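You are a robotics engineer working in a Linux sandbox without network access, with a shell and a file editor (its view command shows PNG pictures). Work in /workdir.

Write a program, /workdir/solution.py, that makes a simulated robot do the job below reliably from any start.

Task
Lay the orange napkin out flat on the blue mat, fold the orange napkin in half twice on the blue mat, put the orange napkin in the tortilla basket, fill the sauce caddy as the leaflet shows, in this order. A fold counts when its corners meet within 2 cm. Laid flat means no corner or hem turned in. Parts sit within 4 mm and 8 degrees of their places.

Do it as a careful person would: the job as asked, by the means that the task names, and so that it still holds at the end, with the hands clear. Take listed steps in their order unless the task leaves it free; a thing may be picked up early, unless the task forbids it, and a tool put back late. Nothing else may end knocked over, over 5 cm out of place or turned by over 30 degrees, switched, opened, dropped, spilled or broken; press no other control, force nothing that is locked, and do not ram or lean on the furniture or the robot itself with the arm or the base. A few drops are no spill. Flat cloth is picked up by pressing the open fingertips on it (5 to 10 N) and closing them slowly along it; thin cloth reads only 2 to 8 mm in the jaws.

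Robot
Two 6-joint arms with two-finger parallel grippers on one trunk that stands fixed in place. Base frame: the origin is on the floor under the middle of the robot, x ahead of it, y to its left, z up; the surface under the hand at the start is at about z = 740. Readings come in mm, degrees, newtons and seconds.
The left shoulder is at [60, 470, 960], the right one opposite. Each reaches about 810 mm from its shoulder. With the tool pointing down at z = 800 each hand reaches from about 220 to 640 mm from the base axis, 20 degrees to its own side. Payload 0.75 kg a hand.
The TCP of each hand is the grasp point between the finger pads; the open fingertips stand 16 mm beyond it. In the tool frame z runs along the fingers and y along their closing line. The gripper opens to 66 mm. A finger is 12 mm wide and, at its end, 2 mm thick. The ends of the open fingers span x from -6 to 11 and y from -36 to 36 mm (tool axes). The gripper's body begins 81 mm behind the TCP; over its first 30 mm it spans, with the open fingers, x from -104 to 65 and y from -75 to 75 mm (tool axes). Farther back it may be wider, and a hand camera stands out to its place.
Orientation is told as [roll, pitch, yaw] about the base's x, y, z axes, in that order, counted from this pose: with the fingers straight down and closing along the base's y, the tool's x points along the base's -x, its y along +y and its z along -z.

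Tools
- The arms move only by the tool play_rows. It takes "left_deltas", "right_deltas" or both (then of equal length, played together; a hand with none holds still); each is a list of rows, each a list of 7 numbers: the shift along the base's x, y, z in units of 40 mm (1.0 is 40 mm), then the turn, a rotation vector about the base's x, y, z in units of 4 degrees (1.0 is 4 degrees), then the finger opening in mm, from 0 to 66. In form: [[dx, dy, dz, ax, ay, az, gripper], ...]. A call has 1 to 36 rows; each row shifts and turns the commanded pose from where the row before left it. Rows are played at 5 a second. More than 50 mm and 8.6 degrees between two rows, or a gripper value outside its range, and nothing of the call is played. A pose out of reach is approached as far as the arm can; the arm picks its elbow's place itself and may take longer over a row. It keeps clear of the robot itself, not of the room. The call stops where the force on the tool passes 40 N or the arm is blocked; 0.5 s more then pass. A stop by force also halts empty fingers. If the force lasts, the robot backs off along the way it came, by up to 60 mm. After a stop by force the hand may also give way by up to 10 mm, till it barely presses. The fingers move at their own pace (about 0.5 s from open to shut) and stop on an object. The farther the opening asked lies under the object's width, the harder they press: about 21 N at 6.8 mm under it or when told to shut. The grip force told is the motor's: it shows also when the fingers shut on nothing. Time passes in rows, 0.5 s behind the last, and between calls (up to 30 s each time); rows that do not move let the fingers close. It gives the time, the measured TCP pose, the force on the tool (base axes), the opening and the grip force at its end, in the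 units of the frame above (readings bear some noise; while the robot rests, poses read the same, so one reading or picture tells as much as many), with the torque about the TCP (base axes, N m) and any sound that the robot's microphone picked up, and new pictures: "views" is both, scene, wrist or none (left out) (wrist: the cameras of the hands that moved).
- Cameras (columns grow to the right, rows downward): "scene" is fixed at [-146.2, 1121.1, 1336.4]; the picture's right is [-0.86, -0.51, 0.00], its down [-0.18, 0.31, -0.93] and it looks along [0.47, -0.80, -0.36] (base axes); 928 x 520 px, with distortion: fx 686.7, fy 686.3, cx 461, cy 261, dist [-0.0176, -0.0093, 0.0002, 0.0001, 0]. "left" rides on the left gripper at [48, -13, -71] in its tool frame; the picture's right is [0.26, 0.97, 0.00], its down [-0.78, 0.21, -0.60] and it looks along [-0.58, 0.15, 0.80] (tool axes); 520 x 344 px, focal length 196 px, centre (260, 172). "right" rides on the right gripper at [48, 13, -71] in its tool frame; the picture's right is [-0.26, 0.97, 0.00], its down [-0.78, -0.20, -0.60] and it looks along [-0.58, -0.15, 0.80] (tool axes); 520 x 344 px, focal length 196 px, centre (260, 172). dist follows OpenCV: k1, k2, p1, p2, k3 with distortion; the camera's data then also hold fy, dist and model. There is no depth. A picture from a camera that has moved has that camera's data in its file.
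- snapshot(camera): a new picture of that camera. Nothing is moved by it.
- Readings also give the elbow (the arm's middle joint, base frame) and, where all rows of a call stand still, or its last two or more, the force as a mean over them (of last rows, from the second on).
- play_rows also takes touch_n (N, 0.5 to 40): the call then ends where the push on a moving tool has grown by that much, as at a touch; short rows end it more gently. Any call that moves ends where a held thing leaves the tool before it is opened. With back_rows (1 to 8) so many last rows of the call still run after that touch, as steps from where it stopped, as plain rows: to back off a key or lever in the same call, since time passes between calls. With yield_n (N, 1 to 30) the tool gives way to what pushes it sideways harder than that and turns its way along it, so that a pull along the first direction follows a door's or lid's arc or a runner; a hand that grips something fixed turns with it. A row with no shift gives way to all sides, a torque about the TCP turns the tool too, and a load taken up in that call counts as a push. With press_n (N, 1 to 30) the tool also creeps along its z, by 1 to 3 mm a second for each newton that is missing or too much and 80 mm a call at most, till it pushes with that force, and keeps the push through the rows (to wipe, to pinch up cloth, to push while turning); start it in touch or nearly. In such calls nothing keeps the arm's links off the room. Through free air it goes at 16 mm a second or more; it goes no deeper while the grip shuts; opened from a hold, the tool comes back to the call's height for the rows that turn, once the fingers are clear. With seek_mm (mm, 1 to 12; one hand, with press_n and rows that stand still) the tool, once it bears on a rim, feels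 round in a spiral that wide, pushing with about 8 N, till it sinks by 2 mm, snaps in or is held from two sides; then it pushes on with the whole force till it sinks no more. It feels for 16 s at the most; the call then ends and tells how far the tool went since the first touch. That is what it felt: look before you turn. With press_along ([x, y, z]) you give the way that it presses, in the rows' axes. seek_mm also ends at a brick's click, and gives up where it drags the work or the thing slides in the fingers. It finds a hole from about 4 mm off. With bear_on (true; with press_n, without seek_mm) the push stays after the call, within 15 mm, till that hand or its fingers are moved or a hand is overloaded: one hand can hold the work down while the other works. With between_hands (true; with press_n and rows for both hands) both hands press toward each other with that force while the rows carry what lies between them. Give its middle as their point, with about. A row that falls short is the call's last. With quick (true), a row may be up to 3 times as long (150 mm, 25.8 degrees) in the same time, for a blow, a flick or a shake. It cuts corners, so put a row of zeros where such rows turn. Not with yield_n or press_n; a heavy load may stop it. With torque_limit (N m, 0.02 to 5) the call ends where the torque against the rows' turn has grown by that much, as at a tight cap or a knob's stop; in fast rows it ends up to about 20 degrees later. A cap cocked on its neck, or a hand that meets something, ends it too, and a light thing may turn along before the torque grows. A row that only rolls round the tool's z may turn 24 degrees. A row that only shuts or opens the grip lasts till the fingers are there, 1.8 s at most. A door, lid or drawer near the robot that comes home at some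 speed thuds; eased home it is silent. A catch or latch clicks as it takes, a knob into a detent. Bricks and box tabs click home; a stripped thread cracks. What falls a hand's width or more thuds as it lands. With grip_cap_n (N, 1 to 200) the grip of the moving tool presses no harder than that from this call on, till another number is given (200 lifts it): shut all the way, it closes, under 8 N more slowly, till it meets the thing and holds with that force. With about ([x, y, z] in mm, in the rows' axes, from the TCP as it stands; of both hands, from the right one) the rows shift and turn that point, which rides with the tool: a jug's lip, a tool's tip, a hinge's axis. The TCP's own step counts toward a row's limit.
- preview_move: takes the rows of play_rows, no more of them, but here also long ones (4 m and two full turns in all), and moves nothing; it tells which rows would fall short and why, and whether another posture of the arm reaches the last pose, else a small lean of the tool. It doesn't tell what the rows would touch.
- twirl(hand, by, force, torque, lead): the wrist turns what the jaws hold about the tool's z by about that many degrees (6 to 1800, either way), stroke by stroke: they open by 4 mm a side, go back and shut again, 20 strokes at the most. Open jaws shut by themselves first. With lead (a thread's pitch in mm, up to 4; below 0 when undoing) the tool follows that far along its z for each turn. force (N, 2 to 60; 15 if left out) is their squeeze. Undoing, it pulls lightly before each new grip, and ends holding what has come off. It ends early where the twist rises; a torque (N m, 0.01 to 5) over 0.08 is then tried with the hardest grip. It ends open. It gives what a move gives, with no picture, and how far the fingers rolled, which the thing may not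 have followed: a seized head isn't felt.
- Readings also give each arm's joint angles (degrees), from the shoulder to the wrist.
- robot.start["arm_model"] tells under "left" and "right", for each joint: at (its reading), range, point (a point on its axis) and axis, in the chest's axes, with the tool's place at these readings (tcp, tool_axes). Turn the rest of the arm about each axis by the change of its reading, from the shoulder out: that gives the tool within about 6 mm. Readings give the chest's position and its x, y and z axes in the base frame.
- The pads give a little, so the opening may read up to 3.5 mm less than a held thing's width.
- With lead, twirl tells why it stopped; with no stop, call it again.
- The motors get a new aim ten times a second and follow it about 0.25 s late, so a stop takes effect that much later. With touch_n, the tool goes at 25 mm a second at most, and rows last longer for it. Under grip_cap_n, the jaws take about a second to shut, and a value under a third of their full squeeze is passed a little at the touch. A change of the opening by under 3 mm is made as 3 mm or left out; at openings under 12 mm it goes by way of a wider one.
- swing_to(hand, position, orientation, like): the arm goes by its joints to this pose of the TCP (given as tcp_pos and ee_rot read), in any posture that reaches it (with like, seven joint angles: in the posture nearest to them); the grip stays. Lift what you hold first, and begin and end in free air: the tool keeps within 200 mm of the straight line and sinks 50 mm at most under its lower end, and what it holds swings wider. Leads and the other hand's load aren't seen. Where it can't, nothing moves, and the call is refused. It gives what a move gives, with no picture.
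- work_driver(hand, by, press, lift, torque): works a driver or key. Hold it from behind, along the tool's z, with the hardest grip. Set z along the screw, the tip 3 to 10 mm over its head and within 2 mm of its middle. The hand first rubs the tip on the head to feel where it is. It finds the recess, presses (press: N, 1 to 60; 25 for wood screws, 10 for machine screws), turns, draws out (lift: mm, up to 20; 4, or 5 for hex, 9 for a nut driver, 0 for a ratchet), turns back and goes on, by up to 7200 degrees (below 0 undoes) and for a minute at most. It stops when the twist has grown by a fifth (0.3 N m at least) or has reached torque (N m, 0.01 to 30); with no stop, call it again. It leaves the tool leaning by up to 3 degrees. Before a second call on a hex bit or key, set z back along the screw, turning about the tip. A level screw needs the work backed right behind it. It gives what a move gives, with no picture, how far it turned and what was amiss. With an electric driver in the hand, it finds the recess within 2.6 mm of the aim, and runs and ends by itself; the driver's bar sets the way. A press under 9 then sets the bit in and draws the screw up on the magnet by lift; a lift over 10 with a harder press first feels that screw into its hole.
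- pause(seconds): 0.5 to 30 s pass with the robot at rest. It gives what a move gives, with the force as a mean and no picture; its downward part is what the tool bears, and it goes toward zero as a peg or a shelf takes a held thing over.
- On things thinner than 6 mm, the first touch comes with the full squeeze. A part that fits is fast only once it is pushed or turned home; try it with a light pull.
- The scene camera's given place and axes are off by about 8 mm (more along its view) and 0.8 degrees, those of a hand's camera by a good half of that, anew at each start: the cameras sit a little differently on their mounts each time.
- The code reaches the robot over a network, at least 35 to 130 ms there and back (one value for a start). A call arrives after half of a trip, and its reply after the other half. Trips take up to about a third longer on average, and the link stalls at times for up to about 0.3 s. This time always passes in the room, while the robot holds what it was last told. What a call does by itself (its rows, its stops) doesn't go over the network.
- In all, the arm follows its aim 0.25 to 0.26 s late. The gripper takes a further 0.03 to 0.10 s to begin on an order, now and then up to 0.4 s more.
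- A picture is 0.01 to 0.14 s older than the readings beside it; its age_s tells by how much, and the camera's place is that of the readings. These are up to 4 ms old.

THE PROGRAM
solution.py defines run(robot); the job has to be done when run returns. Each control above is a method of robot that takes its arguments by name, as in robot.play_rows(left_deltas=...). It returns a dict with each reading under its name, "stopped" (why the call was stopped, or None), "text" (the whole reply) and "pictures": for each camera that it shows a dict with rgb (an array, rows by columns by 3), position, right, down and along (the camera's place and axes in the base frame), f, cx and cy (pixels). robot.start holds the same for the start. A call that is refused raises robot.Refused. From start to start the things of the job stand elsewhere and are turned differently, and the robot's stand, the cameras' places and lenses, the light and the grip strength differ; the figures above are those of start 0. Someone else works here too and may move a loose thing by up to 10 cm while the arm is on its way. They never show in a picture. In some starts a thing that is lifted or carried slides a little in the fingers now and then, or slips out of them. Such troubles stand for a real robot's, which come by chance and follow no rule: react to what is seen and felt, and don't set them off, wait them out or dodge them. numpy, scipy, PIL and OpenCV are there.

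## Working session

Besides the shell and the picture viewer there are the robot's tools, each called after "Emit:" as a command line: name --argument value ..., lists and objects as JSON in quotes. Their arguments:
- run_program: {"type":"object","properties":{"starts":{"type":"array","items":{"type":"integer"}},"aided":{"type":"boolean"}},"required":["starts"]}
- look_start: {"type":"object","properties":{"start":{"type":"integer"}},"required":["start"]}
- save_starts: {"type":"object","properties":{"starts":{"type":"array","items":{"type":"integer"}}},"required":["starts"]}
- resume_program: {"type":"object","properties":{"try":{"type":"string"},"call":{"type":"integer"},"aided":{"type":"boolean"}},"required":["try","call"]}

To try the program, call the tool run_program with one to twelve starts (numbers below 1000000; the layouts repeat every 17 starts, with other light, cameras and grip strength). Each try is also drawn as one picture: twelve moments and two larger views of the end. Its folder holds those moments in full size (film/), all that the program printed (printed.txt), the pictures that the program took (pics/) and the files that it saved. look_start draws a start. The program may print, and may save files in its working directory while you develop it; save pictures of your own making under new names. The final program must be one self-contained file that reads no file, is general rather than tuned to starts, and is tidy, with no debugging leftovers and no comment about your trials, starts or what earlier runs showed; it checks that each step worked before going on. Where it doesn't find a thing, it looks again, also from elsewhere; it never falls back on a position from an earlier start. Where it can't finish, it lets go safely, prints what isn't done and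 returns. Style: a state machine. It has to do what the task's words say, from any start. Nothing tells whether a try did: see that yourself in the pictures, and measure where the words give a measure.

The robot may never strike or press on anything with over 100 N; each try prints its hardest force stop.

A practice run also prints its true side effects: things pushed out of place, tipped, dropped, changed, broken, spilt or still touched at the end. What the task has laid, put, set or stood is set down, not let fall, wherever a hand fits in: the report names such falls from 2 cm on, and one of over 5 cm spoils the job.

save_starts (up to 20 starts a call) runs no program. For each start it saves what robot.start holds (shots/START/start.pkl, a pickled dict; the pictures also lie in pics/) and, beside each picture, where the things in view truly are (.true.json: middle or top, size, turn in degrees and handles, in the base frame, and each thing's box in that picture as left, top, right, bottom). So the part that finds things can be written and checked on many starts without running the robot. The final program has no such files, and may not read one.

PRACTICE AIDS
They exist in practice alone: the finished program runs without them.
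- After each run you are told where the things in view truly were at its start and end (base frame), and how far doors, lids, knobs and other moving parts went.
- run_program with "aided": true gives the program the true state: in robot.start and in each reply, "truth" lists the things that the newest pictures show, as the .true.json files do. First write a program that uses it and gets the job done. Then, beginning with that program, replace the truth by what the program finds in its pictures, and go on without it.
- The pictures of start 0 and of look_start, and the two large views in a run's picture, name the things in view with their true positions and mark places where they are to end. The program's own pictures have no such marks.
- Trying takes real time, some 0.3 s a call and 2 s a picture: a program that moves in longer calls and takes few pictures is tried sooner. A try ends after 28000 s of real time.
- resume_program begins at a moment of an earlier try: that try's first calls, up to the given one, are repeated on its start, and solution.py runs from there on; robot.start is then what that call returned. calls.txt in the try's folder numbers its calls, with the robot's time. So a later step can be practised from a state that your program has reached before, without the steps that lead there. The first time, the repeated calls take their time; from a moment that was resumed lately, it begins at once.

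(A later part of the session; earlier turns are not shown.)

```bash
cd /workdir && cat src/a_core.py src/c_rig.py
```

```text
"""Spread and fold the napkin, lay it in the basket, then fill the sauce caddy.

Lengths are in mm and angles in degrees. All poses are true poses in the base
frame: each arm first calibrates itself on the mat and on its own fingers.
"""
import functools
import itertools
import re

import cv2
import numpy as np
from scipy.ndimage import (gaussian_filter, gaussian_filter1d, map_coordinates, maximum_filter,
                           maximum_filter1d, median_filter)
from scipy.optimize import least_squares

HANDS = ("left", "right")
UP = np.array([0.0, 0.0, 1.0])
TABLE_Z = 740.0
MAT_Z = 742.0
MAT_HALF = np.array([190.0, 200.0])
OPEN = 66.0
TIP = np.array([3.5, 0.0, 16.0])    # middle between the fingertips, tool frame
WRIST_REACH = 592.0                 # from the shoulder to the wrist, with a margin
HAND_LENGTH = 200.0                 # from the wrist to the TCP
LEAST_RISE = 12.5                   # of the upper arm over the level
LINK_LENGTH = 305.0                 # upper arm and forearm

# Balls (x, y, z in the tool frame, radius) that cover the hand's body and one shut finger.
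BODY = np.array([[-3, y, -96, 21] for y in np.linspace(-56, 56, 6)]
                + [[x, y, z, radius] for y in (-12, 12) for x, z, radius in
                   ((48, -78, 17), (25, -88, 13), (-38, -122, 20), (-64, -116, 22), (-88, -104, 21))]
                + [[0, 0, -130, 38], [0, 0, -168, 42]])
FINGER = np.array([[3, 2, 11, 5], [3, 4, -3, 8], [2, 7, -19, 13], [12, 11, -44, 15], [-12, 11, -44, 15],
                   [-2, 20, -70, 22]])

# Outline of the two open fingers in the left camera's view (tool frame):
# inner edge, tip, outer edge. The right camera sees its mirror image.
FINGERS = np.array([
    [[-14.6, -35.3, -46.7], [-1.4, -32.9, 16.1], [9.0, -32.9, 16.1], [21.2, -50.8, -36.7]],
    [[-14.8, 33.1, -46.7], [-1.4, 32.9, 16.0], [8.8, 32.9, 16.1], [18.0, 43.6, -22.0]]])


class Trouble(Exception):
    """The job cannot go on."""


# ---------------------------------------------------------------- geometry

def unit(v):
    return np.asarray(v, float) / (np.linalg.norm(v) + 1e-9)


def norm(v):
    return np.linalg.norm(v, axis=-1)


def wrap(angle, period=360.0):
    return (angle + period / 2) % period - period / 2


def bearing(v):
    return np.degrees(np.arctan2(v[1], v[0]))


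def along(angle):
    return np.array([np.cos(np.radians(angle)), np.sin(np.radians(angle))])


def across(v):
    """The plane vector turned by a quarter turn to the left."""
    return np.array([-v[1], v[0]])


def at(xy, z):
    return np.array([xy[0], xy[1], z], float)


def turn(rotvec):
    return cv2.Rodrigues(np.radians(np.asarray(rotvec, float)))[0]


def turn_of(matrix):
    return np.degrees(cv2.Rodrigues(np.asarray(matrix, float))[0].ravel())


def turn2(angle):
    return turn([0, 0, angle])[:2, :2]


def tool(heading, tilt=0.0, roll=0.0):
    """Tool axes: the camera looks towards `heading`, the fingers lean that way by `tilt`."""
    return turn([0, 0, heading]) @ turn([0, -tilt, 0]) @ turn([roll, 0, 0]) @ np.diag([-1.0, 1, -1])


def sample(image, pixels):
    return map_coordinates(image, [pixels[..., 1], pixels[..., 0]], order=1, mode="nearest")


class View:
    """A picture with the pose of its camera."""

    def __init__(self, picture, axes, position):
        self.rgb, self.axes, self.position = picture["rgb"], axes, position
        self.focal = picture["f"]
        self.centre = np.array([picture["cx"], picture["cy"]]) - 0.5
        self.fingers = []

    def free(self):
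        """The part of the picture that the fingers do not hide."""
        free = np.ones(self.rgb.shape[:2], np.uint8)
        for root, inner, outer, back in self.fingers:
            outline = [inner + 6 * (root - inner), inner, outer, outer + 9 * (back - outer)]
            cv2.fillPoly(free, [np.int32(outline)], 0)
        return cv2.erode(free, np.ones((7, 7)))

    def project(self, points):
        local = (np.asarray(points) - self.position) @ self.axes
        return local[..., :2] / np.maximum(local[..., 2:], 1.0) * self.focal + self.centre

    def rays(self, pixels):
        flat = (np.asarray(pixels, float) - self.centre) / self.focal
        return np.concatenate([flat, np.ones(flat.shape[:-1] + (1,))], -1) @ self.axes.T

    def on_plane(self, pixels, z):
        rays = self.rays(pixels)
        depth = (z - self.position[2]) / np.minimum(rays[..., 2:], -0.02)
        return self.position[:2] + depth * rays[..., :2]

    def shows(self, pixels, margin=0):
        size = np.array(self.rgb.shape[1::-1])
        return np.all((pixels >= margin) & (pixels <= size - 1 - margin), axis=-1)

    def sees(self, pixels):
        return self.shows(pixels, 1) & (sample(self.free, pixels) > 0)


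# ---------------------------------------------------------------- one arm

class Arm:
    """Kinematics of one arm, and the errors that lie between its readings and the truth."""

    JOINTS = [0, 1, 3, 4, 5, 6]
    # Spread of: six joint offsets, base shift, camera turn and camera shift on the hand.
    SPREAD = np.array([1.3, 0.6, 0.6, 3, 2, 3] + [5.0] * 3 + [0.45] * 3 + [4.5] * 3)
    # How far friction holds each joint back, and how far it sags under the wrist and the tool.
    PLAY = np.array([0.28, -0.12, 0.4, 0.07, 0.07, 0.29])
    SAG = np.array([[0, 0.49, 1.14, 0, 0, 0], [0, 1.0, -0.28, 1.95, 1.39, 0]])

    def __init__(self, side, start):
        model = start["arm_model"][side]
        chest = np.array(start["chest position"])
        self.side = side
        self.sign = 1 if side == "left" else -1
        self.zero = np.array(model["at"])[self.JOINTS]
        self.limits = np.array(model["range"])[self.JOINTS]
        self.joint_axes = [unit(a) for a in np.array(model["axis"])[self.JOINTS]]
        self.joint_points = np.array(model["point"])[self.JOINTS] + chest
        self.shoulder = self.joint_points[1]
        u, _, v = np.linalg.svd(np.array(model["tool_axes"]).T)
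        self.zero_pose = u @ v, np.array(model["tcp"]) + chest
        self.roll_sign = np.sign(self.joint_axes[5] @ self.zero_pose[0][:, 2])
        self.errors = np.zeros(15)
        self.grip = OPEN
        self.note(start)
        self.ways = np.zeros(6)                 # the way that each joint last turned
        self.lead = self.needed_lead(self.joints)    # from the tool to its command

    def note(self, reply):
        roll, pitch, yaw = reply[self.side + "_ee_rot"]
        self.read_axes = tool(yaw, -pitch, roll)
        self.read_tcp = np.array(reply[self.side + "_tcp_pos"])
        self.joints = np.array(reply[self.side + "_joint angles"])[self.JOINTS]
        self.width = reply[self.side + "_gripper_width"]
        self.force = np.array(reply[self.side + "_force"])

    def forward(self, joints):
        """Tool axes, TCP and Jacobian."""
        rot, shift, axes, points = np.eye(3), np.zeros(3), [], []
        for axis, point, angle in zip(self.joint_axes, self.joint_points, joints - self.zero):
            axes.append(rot @ axis)
            points.append(rot @ point + shift)
            step = turn(axes[-1] * angle)
            rot, shift = step @ rot, step @ (shift - points[-1]) + points[-1]
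        tcp = rot @ self.zero_pose[1] + shift
        jacobian = np.vstack([np.transpose(axes), np.radians(np.cross(axes, tcp - points).T)])
        return rot @ self.zero_pose[0], tcp, jacobian

    def solve(self, axes, tcp, joints):
        """Joint angles for a pose, going on from the given ones."""
        for _ in range(25):
            now_axes, now_tcp, jacobian = self.forward(joints)
            miss = np.r_[turn_of(axes @ now_axes.T), tcp - now_tcp]
            if norm(miss) < 0.05:
                break
            joints = joints + self.joint_step(jacobian, miss)
            joints[2] = max(joints[2], 12)
        return joints

    @staticmethod
    def joint_step(jacobian, motion):
        step = np.linalg.solve(jacobian.T @ jacobian + 0.003 * np.eye(6), jacobian.T @ motion)
        return step * min(1.0, 20 / (np.abs(step).max() + 1e-9))

    def needed_lead(self, joints):
        """The turn and shift by which the command must lead the tool against sag and friction."""
        axes, _, jacobian = self.forward(joints)
        hand = np.radians(np.cross(jacobian[:3].T, HAND_LENGTH * axes[:, 2])[:, 2])
        levers = np.array([jacobian[5] - hand, jacobian[5]]) / 10
        play = self.PLAY + [0, abs(levers[0, 1]), 0, 0, 0, 0]
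        return jacobian @ ((self.SAG * levers).sum(0) + self.ways * play)

    def leading(self, rows, press):
        """The rows to command so that the soft arm follows the given ones."""
        joints, led = self.joints, []
        strain = (self.lead - self.needed_lead(joints)) * bool(press)
        for row in rows:
            motion = np.r_[4 * np.array(row[3:6]), 40 * np.array(row[:3])]
            step = self.joint_step(self.forward(joints)[2], motion)
            joints = joints + step
            joints[2] = max(joints[2], 12)
            self.ways = np.clip(self.ways + 14 * step * (np.abs(step) > 0.02), -1, 1)
            self.lead[:3] = turn(motion[:3]) @ self.lead[:3]
            extra = self.needed_lead(joints) + strain - self.lead
            for share in (1, 0.5, 0.25, 0):
                whole = motion + share * extra
                if norm(whole[:3]) < 8.55 and norm(whole[3:]) < 49.8:
                    break
            self.lead = self.lead + share * extra
            led.append([*whole[3:] / 40, *whole[:3] / 4, row[6]])
        return np.array(led)

    def follow(self, reply, rows, press):
        """Take in the reply to these rows; a press leaves the command behind and below the tool."""
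        axes, tcp = self.read_axes, self.read_tcp
        self.note(reply)
        self.grip = float(rows[-1][6])
        if "now the measured one" in reply["text"]:
            self.lead = np.zeros(6)
        elif press:
            asked = np.sum(rows, 0)
            self.lead[:3] += 4 * asked[3:6] - turn_of(self.read_axes @ axes.T)
            self.lead[3:5] += 40 * asked[:2] - (self.read_tcp - tcp)[:2]
            reach = norm((self.read_tcp - self.shoulder)[:2]) / 1000
            self.lead[5] = self.needed_lead(self.joints)[5] - 4.5 * reach ** 2 * (press + 1.5)
        else:
            self.lead = self.needed_lead(self.joints)

    def correction(self, joints, errors):
        """The rigid motion that takes the hand as it is read to the hand as it is."""
        read_axes, read_tcp, _ = self.forward(joints)
        axes, tcp, _ = self.forward(joints + errors[:6])
        rot = axes @ read_axes.T
        return rot, tcp + errors[6:9] - rot @ read_tcp

    def pose(self):
        """True tool axes and the true place of the fingertips."""
        rot, shift = self.correction(self.joints, self.errors)
        axes = rot @ self.read_axes
        return axes, rot @ self.read_tcp + shift + axes @ TIP

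    def reading_for(self, axes, tip, joints):
        """The axes, TCP and joint angles that are read when the fingertips truly stand so."""
        offsets = self.errors[:6]
        joints = self.solve(axes, tip - axes @ TIP - self.errors[6:9], joints + offsets) - offsets
        if abs(wrap(joints[3])) > 130:
            joints[3:] = joints[3] + 180, -joints[4], joints[5] + 180
        joints[3], joints[5] = wrap(joints[3]), np.clip(wrap(joints[5]), -166, 166)
        return self.forward(joints)[:2] + (joints,)

    def overreach(self, axes, tip):
        """By about how much the wrist lies too far or too low for the arm; at most 0 if in reach."""
        span = tip - axes @ TIP - HAND_LENGTH * axes[:, 2] - self.shoulder
        length = norm(span)
        rise = np.arcsin(span[2] / length) + np.arccos(min(length / (2 * LINK_LENGTH), 1))
        return max(length - WRIST_REACH, 3 * (LEAST_RISE - np.degrees(rise)))

    def outward(self, point):
        return bearing(np.asarray(point)[:2] - self.shoulder[:2])

    def leaned(self, tip, axes, least=0.0):
        """These tool axes, leaning away from the shoulder as far as it takes to reach the point."""
        sideways = at(-across(along(self.outward(tip))), 0)
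        best = np.inf, axes
        for lean in np.arange(least, 70, 1.5):
            leaning = turn(lean * sideways) @ axes
            beyond = self.overreach(leaning, tip)
            if beyond <= 0:
                return leaning
            best = min(best, (beyond + lean / 20, leaning), key=lambda entry: entry[0])
        return best[1]

    def balls(self, axes, tip, opening=OPEN):
        """Centres and radii of balls that cover the hand and the forearm."""
        hand = np.vstack([BODY, FINGER + [0, opening / 2, 0, 0],
                          FINGER * [1, -1, 1, 1] - [0, opening / 2, 0, 0]])
        tcp = tip - axes @ TIP
        wrist = tcp - HAND_LENGTH * axes[:, 2]
        span = wrist - self.shoulder
        rise = np.sqrt(max(LINK_LENGTH ** 2 - span @ span / 4, 0))
        elbow = wrist - span / 2 + rise * unit(np.cross(np.cross(span, UP), span))
        forearm = np.linspace(wrist, elbow, 8)
        return np.vstack([tcp + hand[:, :3] @ axes.T, forearm]), np.r_[hand[:, 3], [40.0] * 8]

    def raw(self, picture):
        """A picture of this hand's camera together with the arm's readings."""
        return dict(picture, joints=self.joints, tool=self.read_axes, tcp=self.read_tcp,
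                    width=self.width)

    def mounted(self, raw, errors):
        """The view in the tool frame."""
        axes = raw["tool"].T @ np.column_stack([raw["right"], raw["down"], raw["along"]])
        position = raw["tool"].T @ (raw["position"] - raw["tcp"])
        return View(raw, turn(errors[9:12]) @ axes, position + errors[12:15])

    def view(self, raw, errors=None):
        """The view in the base frame."""
        errors = self.errors if errors is None else errors
        local = self.mounted(raw, errors)
        rot, shift = self.correction(raw["joints"], errors)
        position = rot @ (raw["tcp"] + raw["tool"] @ local.position) + shift
        view = View(raw, rot @ raw["tool"] @ local.axes, position)
        view.fingers = local.project(self.fingers(raw["width"]))
        return view

    def fingers(self, opening=OPEN):
        inward = np.array([[[0, 1, 0]], [[0, -1, 0]]]) * (OPEN - opening) / 2
        return (FINGERS + inward) * [1, self.sign, 1]


# ---------------------------------------------------------------- both arms

def pose(tip=None, axes=None, grip=None, pace=45.0):
    """A waypoint of the fingertips; what is left out stays. `pace` is in mm a row."""
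    return tip, axes, grip, pace


def apart(first, second):
    """The least distance between two sets of balls."""
    return (norm(first[0][:, None] - second[0]) - first[1][:, None] - second[1]).min()


def in_step(ways):
    """The hands' ways as lists of equal length."""
    ways = {side: way if isinstance(way, list) else [way] for side, way in ways.items()}
    count = max(map(len, ways.values()))
    return {side: way + [pose()] * (count - len(way)) for side, way in ways.items()}


class Leg:
    """A straight move between two readings; the wrist rolls the way that its range allows."""

    def __init__(self, arm, here, there, grip, pace):
        self.start, self.shift, self.grip = here[0], there[1] - here[1], grip
        self.roll = np.array([0, 0, arm.roll_sign * (there[2][5] - here[2][5])])
        self.swing = turn_of(there[0] @ turn(-self.roll) @ here[0].T)
        turning = max(norm(turn_of(self.axes(u + 0.01) @ self.axes(u).T)) for u in (0, 0.5, 1))
        self.rows = max(norm(self.shift) / pace, 100 * turning / 8.4, 1)

    def axes(self, share):
        return turn(self.swing * share) @ self.start @ turn(self.roll * share)

    def played(self, shares):
        return [[*self.shift * (b - a) / 40, *turn_of(self.axes(b) @ self.axes(a).T) / 4, self.grip]
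                for a, b in zip(shares, shares[1:])]


class Rig:
    """Moves the arms to true poses and takes pictures."""

    def __init__(self, robot):
        self.robot = robot
        self.arms = {side: Arm(side, robot.start) for side in HANDS}
        self.reply = robot.start
        self.stopped = None
        self.patience = 3

    def tip(self, side):
        return self.arms[side].pose()[1]

    def axes(self, side):
        return self.arms[side].pose()[0]

    def play(self, rows, **options):
        """Play rows in as many calls as they need; gives the number of a row that fell short."""
        total, press = len(next(iter(rows.values()))), options.get("press_n")
        for first in range(0, total, 36):
            parts = {side: np.array(r[first:first + 36], float) for side, r in rows.items()}
            led = {side + "_deltas": self.arms[side].leading(part, press).tolist()
                   for side, part in parts.items()}
            self.reply = self.robot.play_rows(**led, **options)
            self.stopped = self.reply["stopped"]
            for side, arm in self.arms.items():
                if side in parts:
                    arm.follow(self.reply, parts[side], press)
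                else:
                    arm.note(self.reply)
            short = re.search(r"out of reach.*?row (\d+)", self.reply["text"])
            if self.stopped or short:
                return first + int(short.group(1)) if short and not self.stopped else None
        return None

    def move(self, ways, rest=0, **options):
        """Go through each hand's waypoints, the hands keeping step; true unless stopped."""
        ways = in_step(ways)
        count = len(next(iter(ways.values())))
        legs = {side: self.legs(self.arms[side], way) for side, way in ways.items()}
        rows, ends = {side: [] for side in ways}, []
        for number in range(count):
            steps = int(np.ceil(max(legs[side][number].rows for side in ways)))
            shares = np.linspace(0, 1, steps + 1)
            if number == count - 1 and max(norm(legs[s][number].shift) for s in ways) > 13 * steps:
                shares = np.insert(shares, -1, 1 - 0.32 / steps)
            for side in ways:
                rows[side] += legs[side][number].played(shares)
            ends.append(len(rows[side]))
        for side in ways:
            rows[side] += [[0] * 6 + [rows[side][-1][6]]] * rest
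        short = self.play(rows, **options)
        # A row that falls short ends its call: go on from there, but not for ever.
        if short and short < ends[-1] and self.patience > 0:
            self.patience -= 1
            done = np.searchsorted(ends, short, side="right")
            self.move({side: way[done:] for side, way in ways.items()}, rest, **options)
            self.patience += 1
        return not self.stopped

    @staticmethod
    def legs(arm, way):
        (axes, tip), grip = arm.pose(), arm.grip
        here, legs = (arm.read_axes, arm.read_tcp, arm.joints), []
        for new_tip, new_axes, new_grip, pace in way:
            grip = grip if new_grip is None else new_grip
            there = here
            if new_tip is not None or new_axes is not None:
                tip = tip if new_tip is None else np.asarray(new_tip, float)
                axes = axes if new_axes is None else new_axes
                there = arm.reading_for(arm.leaned(tip, axes), tip, here[2])
            legs.append(Leg(arm, here, there, grip, pace))
            here = there
        return legs

    def settle(self, goals, within=2.0, tries=2):
        """Take up what the soft joints left of a move; goals are (tip, axes) for each hand."""
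        for _ in range(tries):
            off = {s: pose(*goal, pace=6) for s, goal in goals.items()
                   if norm(goal[0] - self.tip(s)) > within}
            if not off:
                break
            self.move(off)

    def picture(self, side):
        """A new picture of a hand's camera, with the readings."""
        return self.arms[side].raw(self.robot.snapshot(camera=side)["pictures"][side])

    def view(self, side):
        return self.arms[side].view(self.picture(side))

    def closest(self, *turns):
        """How close the arms come to each other over these moves."""
        poses, least = {side: arm.pose() for side, arm in self.arms.items()}, np.inf
        for ways in map(in_step, turns):
            for stops in zip(*ways.values()):
                goals = dict(poses)
                for side, (tip, axes, _, _) in zip(ways, stops):
                    tip = poses[side][1] if tip is None else np.asarray(tip)
                    goals[side] = self.arms[side].leaned(tip, poses[side][0] if axes is None else axes), tip
                for share in np.linspace(0.2, 1, 5):
                    least = min(least, apart(*(self.arms[side].balls(
                        turn(share * turn_of(goals[side][0] @ axes.T)) @ axes,
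                        tip + share * (goals[side][1] - tip)) for side, (axes, tip) in poses.items())))
                poses = goals
        return least

    def travel(self, ways, **options):
        """Move through free air: both hands at once, or in turn if they would come too close."""
        plans = [[ways]]
        if len(ways) == 2:
            plans += [[{side: ways[side]} for side in order] for order in (HANDS, HANDS[::-1])]
        turns = max(plans, key=lambda plan: min(self.closest(*plan) + 8 * (len(plan) == 1), 40))
        return all([self.move(ways, **options) for ways in turns])

    def look(self, ways):
        """Move, come to rest and give the views of the hands that moved."""
        self.travel(ways, rest=2)
        return [self.view(side) for side in ways]


# Left-hand poses (x, y, z, heading, tilt) for the calibration; the right hand mirrors them.
SURVEY = {
    "left": [(330, 150, 960, -45, -10), (400, 140, 890, -92, 0), (400, 110, 880, -52, 28),
             (290, 150, 830, -48, 10), (300, 110, 1030, -5, -15), (520, 200, 960, -100, 5)],
    "right": [(330, -200, 960, 45, -10), (400, -200, 900, 92, 0), (400, -170, 900, 52, 28),
              (300, -170, 900, 40, 5), (300, -150, 1030, 5, -15), (540, -420, 980, 110, 15)]}


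def survey(rig, lift=0.0):
    """Photograph the mat from several postures and calibrate the arms; gives the mat's place."""
    raws = {side: [] for side in HANDS}
    for stops in zip(*(SURVEY[side] for side in HANDS)):
        rig.move({side: pose([x, y, z + lift], tool(heading, tilt), OPEN)
                  for side, (x, y, z, heading, tilt) in zip(HANDS, stops)}, rest=2)
        for side in HANDS:
            raws[side].append(rig.picture(side))
    for arm in rig.arms.values():
        arm.errors = np.zeros(15)
    mat, miss = calibrate(rig.arms, raws)
    return mat if miss < 1.0 else None
```

```bash
cd /workdir && cat src/d_room.py src/f_cloth.py
```

```text
# ---------------------------------------------------------------- keeping clear

LEAFLET_WIDTH, LEAFLET_TOP, LEAFLET_SLOPE = 440.0, 1010.0, 0.33
TRUNK = np.array([85.0, 960.0])    # its front and its top


class Room:
    """What stands round the mat, and hand poses that keep clear of it."""

    def __init__(self, arms, mat):
        self.arms, self.mat = arms, mat
        self.leaflet = mat[:2] + [MAT_HALF[0] + 5, -LEAFLET_WIDTH / 2], along(90)
        self.leaflet_seen = False
        self.posts = {}    # for each thing, rows of x, y, radius and top that cover it

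    def to_leaflet(self, points, height):
        """About how far these points are from the leaflet; below 0 behind it."""
        end, direction = self.leaflet
        beside, before = np.moveaxis((points - end) @ np.c_[direction, across(direction)], -1, 0)
        return functools.reduce(np.maximum, [0.95 * (before + LEAFLET_SLOPE * (height - TABLE_Z)),
                                             height - LEAFLET_TOP, -beside - 20, beside - LEAFLET_WIDTH])

    def posts_but(self, name):
        return np.vstack([rows for other, rows in self.posts.items() if other != name] + [np.zeros((1, 4))])

    def gap(self, balls, but=None):
        """The least distance from these balls to the things on the table, the leaflet and the trunk."""
        (centres, radii), posts = balls, self.posts_but(but)
        beside = np.maximum(norm(centres[:, None, :2] - posts[:, :2]) - posts[:, 2], 0)
        above = np.maximum(centres[:, 2:] - posts[:, 3], 0)
        trunk = (centres[:, [0, 2]] - TRUNK).max(1)
        return (np.min([self.to_leaflet(centres[:, :2], centres[:, 2]), np.hypot(beside, above).min(1), trunk], 0)
                - radii).min()

    def blank_out(self, views, names):
        """Mark the leaflet and the named things as not seen in these views."""
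        (end, direction), circle = self.leaflet, along(np.arange(0, 360, 30)).T
        lean = at(-LEAFLET_SLOPE * across(direction), 1) * (LEAFLET_TOP - TABLE_Z)
        solids = [[at(end + (first + width) * direction + 8 * across(direction), TABLE_Z) + rise * lean
                   for width in (0, 40) for rise in (0, 1)] for first in np.arange(-35, LEAFLET_WIDTH, 40)]
        solids += [[at(post[:2] + (post[2] + 5) * way, z) for way in circle for z in (TABLE_Z, post[3] + 5)]
                   for name in names for post in np.array(self.posts.get(name, []))]
        for view, solid in itertools.product(views, solids):
            if ((solid - view.position) @ view.axes[:, 2]).min() > 30:
                cv2.fillConvexPoly(view.free, cv2.convexHull(np.int32(view.project(solid))), 0)

    def highest(self, start, end, but=None):
        """The top of the tallest thing near the line between two places."""
        posts = self.posts_but(but)
        near = norm(np.linspace(start, end, 30)[:, None] - posts[:, :2]).min(0) < posts[:, 2] + 70
        return posts[near, 3].max(initial=TABLE_Z)

    def grip_cost(self, side, point, heading, tilt, opening, name):
        """How awkward it is to have the fingers so on both sides of that point of a thing."""
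        arm, axes = self.arms[side], tool(heading, tilt)
        tip, twist = point + 12 * axes[:, 2], wrap(heading - arm.outward(point))
        if max(arm.overreach(axes, tip), arm.overreach(axes, tip + 45 * UP)) > -4 or abs(twist) > 153:
            return np.inf
        balls = arm.balls(axes, tip, opening)
        gap, (wrist, *_, elbow) = self.gap(balls, but=name), balls[0][-8:]
        bend = np.degrees(np.arccos(unit(wrist - elbow) @ axes[:, 2]))
        cost = (max(20 - gap, 0) / 5) ** 2 + (twist / 80) ** 2
        cost += (max(210 - norm((wrist - arm.shoulder)[:2]), 0) / 15) ** 2
        return cost + (max(35 - bend, 0) / 10) ** 2 + (max(bend - 105, 0) / 5) ** 2 if gap > -3 else np.inf

    def astride(self, side, point, tilt, opening, name):
        """The best (cost, heading) for tilted fingers on both sides of an upright thing."""
        return min((self.grip_cost(side, point, heading, tilt, opening, name), heading)
                   for heading in self.arms[side].outward(point) + np.arange(-152, 153, 8.0))

    def stances(self, side, grab):
        """Poses for a Grab, best first: (cost, heading, axes, balls)."""
        arm, tip, heading, found = self.arms[side], at(grab.point, MAT_Z), grab.heading, []
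        outward, cant = arm.outward(tip), turn(grab.roll)
        for own in heading + 180 * np.round((outward - heading) / 180) + np.arange(-100, 101, 10.0):
            for tilt in np.arange(-24, 43, 6.0) if abs(own - outward) <= 100 else ():
                axes = cant @ tool(own, tilt)
                if arm.overreach(axes, tip) <= 0:
                    balls = arm.balls(axes, tip, grab.opening)
                    gap = self.gap(balls)
                    if gap > 8:
                        cost = (wrap(own - heading, 180) / grab.strict) ** 2 + ((tilt - grab.tilt) / 30) ** 2
                        cost += ((own - outward) / 150) ** 2 + (max(25 - gap, 0) / 12) ** 2
                        found.append((cost, own, axes, balls))
        return sorted(found, key=lambda stance: stance[0])

    def together(self, choices):
        """The cheapest stances of one or two hands that leave room between them, or None."""
        if len(choices) == 1:
            return next(({side: found[0]} for side, found in choices.items() if found), None)
        pairs = sorted(itertools.product(choices["left"][:60], choices["right"][:60]),
                       key=lambda pair: pair[0][0] + pair[1][0])
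        return next((dict(zip(HANDS, pair)) for pair in pairs[:1500]
                     if apart(pair[0][3], pair[1][3]) > 25), None)

    def carrying(self, tips, headings):
        """Tool axes for shut hands at these points, near the given headings and well clear."""
        best = -np.inf, None
        for share, lean in itertools.product((1, 0.6, 0.3, 0), (0, 12, 24, 36, -12)):
            axes, balls = {}, []
            for side, tip in tips.items():
                arm = self.arms[side]
                outward = arm.outward(tip)
                heading = outward + share * np.clip(wrap(headings[side] - outward), -115, 115)
                axes[side] = arm.leaned(tip, tool(heading), lean)
                balls.append(arm.balls(axes[side], tip, 30))
            gap = min([self.gap(b) for b in balls] + [apart(*balls) - 15] * (len(balls) - 1)
                      if len(balls) > 1 else [self.gap(balls[0])])
            if gap > 12:
                return axes
            best = max(best, (gap, axes), key=lambda entry: entry[0])
        return best[1]


# ---------------------------------------------------------------- handling cloth

CREEP = 2.5    # a hand slides about so far outward as it starts to press
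PRESS = 7.0    # of the fingertips on the cloth, in newtons
DOWN = [0, 0, -1]


class Grab:
    """Where and how a hand pinches cloth; `inward` leads from there into the cloth."""

    def __init__(self, point, inward, opening, heading=None, strict=35.0):
        self.point, self.inward, self.opening, self.strict = np.asarray(point), inward, opening, strict
        self.heading = bearing(inward) if heading is None else heading
        self.roll, self.tilt, self.still = np.zeros(3), 0, False
        self.sink, self.halt = 0, False  # dev

    def vary(self):
        """Change the grab after it has missed."""
        self.point, self.opening = self.point + 3 * self.inward, min(self.opening + 6, OPEN)

    def closing(self):
        """Rows that come to bear and then close the fingers, in an unbroken motion."""
        shares = np.r_[[1] * 6, np.linspace(1, 0, 7), 0, 0]
        if self.halt: shares = np.r_[[1] * 5, 0.8, 0.6, 0.45, 0.45, 0.45, 0.45, 0.25, 0.05, 0, 0]  # dev
        shifts = -np.diff(shares, prepend=1)[:, None] * at(self.inward * self.still * self.opening / 2, -self.sink) / 40
        return stirred(np.c_[shifts, np.zeros_like(shifts), self.opening * shares])


class EdgeGrab(Grab):
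    """One finger, rolled lower, bears beside the cloth and pushes its edge up against the other.

    They meet `depth` inside the edge; with `still`, the inner one stays where it starts.
    """

    def __init__(self, edge, inward, depth, still=False):
        super().__init__(edge + depth * inward, inward, 2 * depth + 22, bearing(inward) + 90, 8.0)
        self.roll, self.still = 5 * at(-across(inward), 0), still
        self.edge, self.depth = edge, depth  # dev
        if not still: self.vary(); self.tilt = RNG.choice([0, 20])  # dev

    def vary(self):
        if self.still: return  # dev
        self.depth = RNG.choice([9, 13, 17]); self.point = self.edge + self.depth * self.inward; self.opening = 2 * self.depth + 20  # dev
        self.roll = RNG.choice([2.5, 5, 7.5]) * at(-across(self.inward), 0); self.sink = RNG.choice([0, 4]); self.halt = RNG.random() < 0.5  # dev


class LineGrab(Grab):
    """The fingers close on a line that runs inward from the edge; `stripe` leads from it to a pale stripe."""

    def __init__(self, edge, inward, inset, stripe, at_hem=True):
        super().__init__(edge + inset * inward, inward, 43, strict=6.0)
        self.inset, self.stripe, self.at_hem = inset, stripe, at_hem

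    def aim(self, cloth):
        """Put the point right by a close view of the cloth."""
        inward, beside = self.inward, across(self.inward)
        p0 = self.point  # dev
        self.point = self.point + beside * cloth.stripe_near(self.point + self.stripe, beside, np.outer([4, 36], inward))
        if self.at_hem:
            self.point = cloth.edge_near(self.point - self.inset * inward, inward) + self.inset * inward
        note('aim', s='%.0f' % bearing(inward), off=(self.point - p0) @ beside, deep=(self.point - p0) @ inward, z=cloth.z, _p=self.point, _in=inward, _inset=self.inset, _stripe=self.stripe)  # dev

    def vary(self):
        self.point, self.inset = self.point + 2 * self.inward, self.inset + 2


def stirred(rows):
    """These rows with a tremor too small to matter, so that each takes its time and no more."""
    rows = np.array(rows, float)
    rows[:, 0] += 0.004 * (-1) ** np.arange(len(rows))
    return rows


class Hands:
    """Pinching, carrying and laying down cloth with one hand or both."""

    def __init__(self, rig, room):
        self.rig, self.room = rig, room
        self.headings = {}    # of the hands that hold cloth

    def tips(self):
        return {side: self.rig.tip(side) for side in self.headings}

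    def survey(self):
        """Both hands rise over the mat; gives their views."""
        x, y = self.room.mat[:2]
        return self.tidied(self.rig.look({
            side: [self.raised(side), pose([x - 85, y + 30 + 150 * arm.sign, 1035], tool(-100 * arm.sign, 5), OPEN)]
            for side, arm in self.rig.arms.items()}))

    def tidied(self, views):
        """These views without the other things that have warm colours."""
        self.room.blank_out(views, ["caddy", *CRUETS])
        return views

    def look_at(self, spot, back=150.0):
        """The view of the nearer hand from so far short of a spot on the table."""
        side = "left" if spot[1] > self.room.mat[1] else "right"
        arm, ways = self.rig.arms[side], {s: self.parked(s) for s in HANDS}
        heading, back = arm.outward(spot), min(back, norm(spot - arm.shoulder[:2]) - 270)
        tilt = bearing([330, back + 48]) - 18
        ways[side][1] = pose(at(spot - back * along(heading), 985), tool(heading, tilt), OPEN)
        self.rig.travel(ways, rest=2)
        return self.tidied([self.rig.view(side)])[0]

    def close_up(self, side, z=None):
        """What a hand sees of cloth at that height, or else at that of its own fingertips."""
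        axes, tip = self.rig.arms[side].pose()
        return CloseUp(self.rig.view(side), z or tip[2] - 5.2 * abs(axes[2, 0]))

    def raised(self, side, z=890.0):
        """A waypoint straight over the hand."""
        tip = self.rig.tip(side)
        return pose() if tip[2] > z - 15 else pose(at(tip, z))

    def parked(self, side):
        """The way of an idle hand to where it hinders nothing."""
        sign = self.rig.arms[side].sign
        return [self.raised(side), pose([340, 330 * sign, 1010], tool(-65 * sign, 5), OPEN)]

    def withdraw(self):
        self.rig.travel({side: self.parked(side) for side in HANDS})

    def approach(self, goals, grips):
        """Bring hands over their (tip, axes) goals, an idle one out of the way; true if they got there."""
        ways = {side: self.parked(side) for side in HANDS}
        for side, (tip, axes) in goals.items():
            ways[side] = [self.raised(side), pose(at(tip, 885), axes, grips[side]),
                          pose(tip + 45 * UP, axes), pose(tip + 18 * UP, pace=20)]
        # Hands that end one behind the other take their places and turn before they close in.
        if len(goals) == 2 and goals["left"][0][1] - goals["right"][0][1] < 90:
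            for side, (tip, axes) in goals.items():
                ways[side].insert(1, pose(at(tip + [0, 85 * self.rig.arms[side].sign, 0], 885), axes, grips[side]))
        return self.rig.travel(ways) and all(norm(self.rig.tip(side) - tip - 18 * UP) < 25
                                             for side, (tip, _) in goals.items())

    def plan(self, grabs):
        """Stances for {hand: Grab}, or None if there are none."""
        return self.room.together({side: self.room.stances(side, grab) for side, grab in grabs.items()})

    def landing(self, side, grab):
        """Where to aim the fingertips so that they come to bear on the grab's point."""
        return at(grab.point - CREEP * along(self.rig.arms[side].outward(grab.point)), MAT_Z)

    def hover(self, grabs, stances):
        """Bring the open fingers just over their points; true if they got there."""
        return self.approach({side: (self.landing(side, grab), stances[side][2]) for side, grab in grabs.items()},
                             {side: grab.opening for side, grab in grabs.items()})

    def land(self, grabs, stances):
        """Lower the open fingers to the cloth; for a line, try until they are seen to bear on it."""
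        rig, aims = self.rig, {side: self.landing(side, grab) for side, grab in grabs.items()}
        for tries_left in (3, 2, 1, 0):
            rig.move({side: pose(aim + 5 * UP, stances[side][2], pace=7) for side, aim in aims.items()})
            if not (tries_left and all(isinstance(grab, LineGrab) for grab in grabs.values())):
                return
            rig.play({side: stirred([[0] * 6 + [grabs[side].opening]] * 5) for side in aims},
                     press_n=PRESS - 2, press_along=DOWN)
            for side in list(aims):
                grab = grabs[side]
                grab.aim(self.close_up(side))
                miss = grab.point - rig.tip(side)[:2]
                note('landed', s=side[0], miss=np.array([miss @ across(grab.inward), miss @ grab.inward]))  # dev
                aims[side] += at(0.75 * miss, 0)
                if abs(miss @ across(grab.inward)) < 2.2 and abs(miss @ grab.inward) < 0.3 * grab.inset:
                    del aims[side]
            if not aims:
                return
            rig.move({side: [pose(rig.tip(side) + 9 * UP, pace=9), pose(aim + 16 * UP, pace=9)]
                      for side, aim in aims.items()})

    def pinch(self, grabs, stances):
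        """From just above, pinch the cloth and lift it a little; a hand that gets none tries again."""
        rig, empty = self.rig, dict(grabs)
        for attempt in range(3):
            if attempt:
                for side, grab in empty.items():
                    old = grab.roll  # dev
                    grab.vary()
                    stances[side] = stances[side][:2] + (turn(grab.roll - old) @ stances[side][2],)  # dev
                rig.move({side: [pose(self.landing(side, grab) + 20 * UP, stances[side][2], grab.opening), pose()]
                          for side, grab in empty.items()})
            self.land(empty, stances)
            self.squeeze(empty)
            w0 = {s: rig.arms[s].width for s in empty}; t0 = {s: rig.arms[s].pose() for s in empty}  # dev
            if isinstance([*empty.values()][0], (LineGrab, EdgeGrab)): [rig.picture(s) for s in empty]; note('tuck', _points={s: (g.point, g.inward) for s, g in empty.items()})  # dev
            rig.move({side: [pose(rig.tip(side) + 14 * UP, pace=7), pose()] for side in empty})
            pinched(rig, grabs, empty, attempt, w0, t0)  # dev
            empty = {side: grab for side, grab in empty.items() if not self.grips(side)}
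            if not empty:
                break
        self.headings = {side: stances[side][1] for side in grabs}
        return not empty

    def squeeze(self, grabs):
        """Press the open fingertips on the cloth and close them slowly, until they bite."""
        rig = self.rig
        rig.play({side: grab.closing() for side, grab in grabs.items()}, press_n=PRESS, press_along=DOWN)
        OPT['first'] = {s: (rig.arms[s].width, rig.reply[s + "_finger_force"], bool(rig.stopped)) for s in grabs}  # dev
        for force in (PRESS - 1, 3):
            if all(rig.arms[side].width < 9 and rig.reply[side + "_finger_force"] > 14 for side in grabs):
                break
            rig.play(dict.fromkeys(grabs, stirred(np.zeros((3, 7)))), press_n=force, press_along=DOWN)

    def unpinch(self, grabs):
        """Undo a pinch: press the fingers down again and open them along the cloth."""
        rig, grabs = self.rig, {side: grabs[side] for side in self.headings}
        if not grabs:
            return
        rig.move({side: pose(at(grab.point, MAT_Z + 6), pace=8) for side, grab in grabs.items()})
        rig.play({side: stirred([[0] * 6 + [opening] for opening in (0, 0, 0, 0, 12, 18, 24, 30, 30)])
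                  for side in grabs}, press_n=3, press_along=DOWN)
        rig.move({side: pose(rig.tip(side) + 45 * UP, pace=12) for side in grabs})
        self.headings = {}

    def grips(self, side):
        return 0.4 < self.rig.arms[side].width < 15

    def holding(self):
        return all(map(self.grips, self.headings))

    def forget_empty(self):
        """Hands that have lost the cloth move out of the way."""
        for side in list(self.headings):
            if not self.grips(side):
                del self.headings[side]
                self.rig.move({side: self.parked(side)})

    def carry(self, path, **options):
        """Take the held cloth through ({hand: point}, pace) waypoints; true if it is still held."""
        ways = {side: [] for side in self.headings}
        for tips, pace in path:
            axes = self.room.carrying(tips, self.headings)
            for side in ways:
                ways[side].append(pose(tips[side], axes[side], pace=pace))
        return self.rig.move(ways, **options) and self.holding()

    def shake(self):
        """Jerk the held cloth up and down, so that its folds fall open."""
        rows = [[0, 0, step, 0, 0, 0, 0] for step in (0.75, -1.5, 1.5, -1.5, 0.75, 0, 0)]
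        self.rig.play(dict.fromkeys(self.headings, rows), quick=True)

    def release(self, opening=50.0):
        """Open where the hands are, then draw them up."""
        if self.headings:
            self.rig.move({side: [pose(grip=opening), pose(), pose(), pose(), pose(tip + 45 * UP, pace=15)]
                           for side, tip in self.tips().items()})
        self.headings = {}

    def slip_off(self, onward, dip=0.0):
        """Loosen the fingers and draw them on, so much lower, so that the held edge falls that way."""
        step = at(onward, 0)
        self.rig.move({side: [pose(grip=14), pose(tip - dip * UP, pace=7), pose(tip + 14 * step - dip * UP, pace=7),
                              pose(tip + 26 * step - dip * UP, grip=20, pace=7),
                              pose(tip + 28 * step + 50 * UP, grip=40, pace=16)]
                       for side, tip in self.tips().items()})
        self.headings = {}

    def set_down(self):
        """Lower what is held and let go of it."""
        if self.headings:
            self.rig.move({side: pose(at(tip, MAT_Z + 16), pace=20) for side, tip in self.tips().items()})
            self.release()

    def poise(self, spots, heading, floor):
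        """Bring shut fingers just over these spots; gives each hand's (tip, axes) there, or None."""
        stances = self.plan({side: Grab(spot, along(heading), 0, strict=20) for side, spot in spots.items()})
        goals = {side: (at(spots[side], floor), stance[2]) for side, stance in (stances or {}).items()}
        if goals and self.approach(goals, dict.fromkeys(spots, 0)):
            self.rig.move(dict.fromkeys(spots, pose()))
            return goals
        return None

    def nudge(self, goals, shifts):
        """From their poise, the fingers press lightly on the top layer, draw it along and come back."""
        rig = self.rig
        rig.move({side: pose(tip + 6 * UP, axes, pace=7) for side, (tip, axes) in goals.items()})
        rig.play(dict.fromkeys(goals, stirred(np.zeros((5, 7)))), press_n=2.5, press_along=DOWN)
        ends = {side: rig.tip(side)[:2] + shift for side, shift in shifts.items()}
        for _ in range(4):
            rests = {side: end - rig.tip(side)[:2] for side, end in ends.items()}
            if max(map(norm, rests.values())) < 1.5:
                break
            rig.play({side: [[*rest / 160, 0, 0, 0, 0, 0]] * 4 for side, rest in rests.items()},
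                     press_n=2.5, press_along=DOWN)
        rig.move({side: [pose(rig.tip(side) + 22 * UP, pace=11), pose(tip + 20 * UP, axes, pace=12)]
                  for side, (tip, axes) in goals.items()}, rest=1)
        note('nudged', **{s[0]: np.round(shifts[s]).tolist() for s in shifts})  # dev
```

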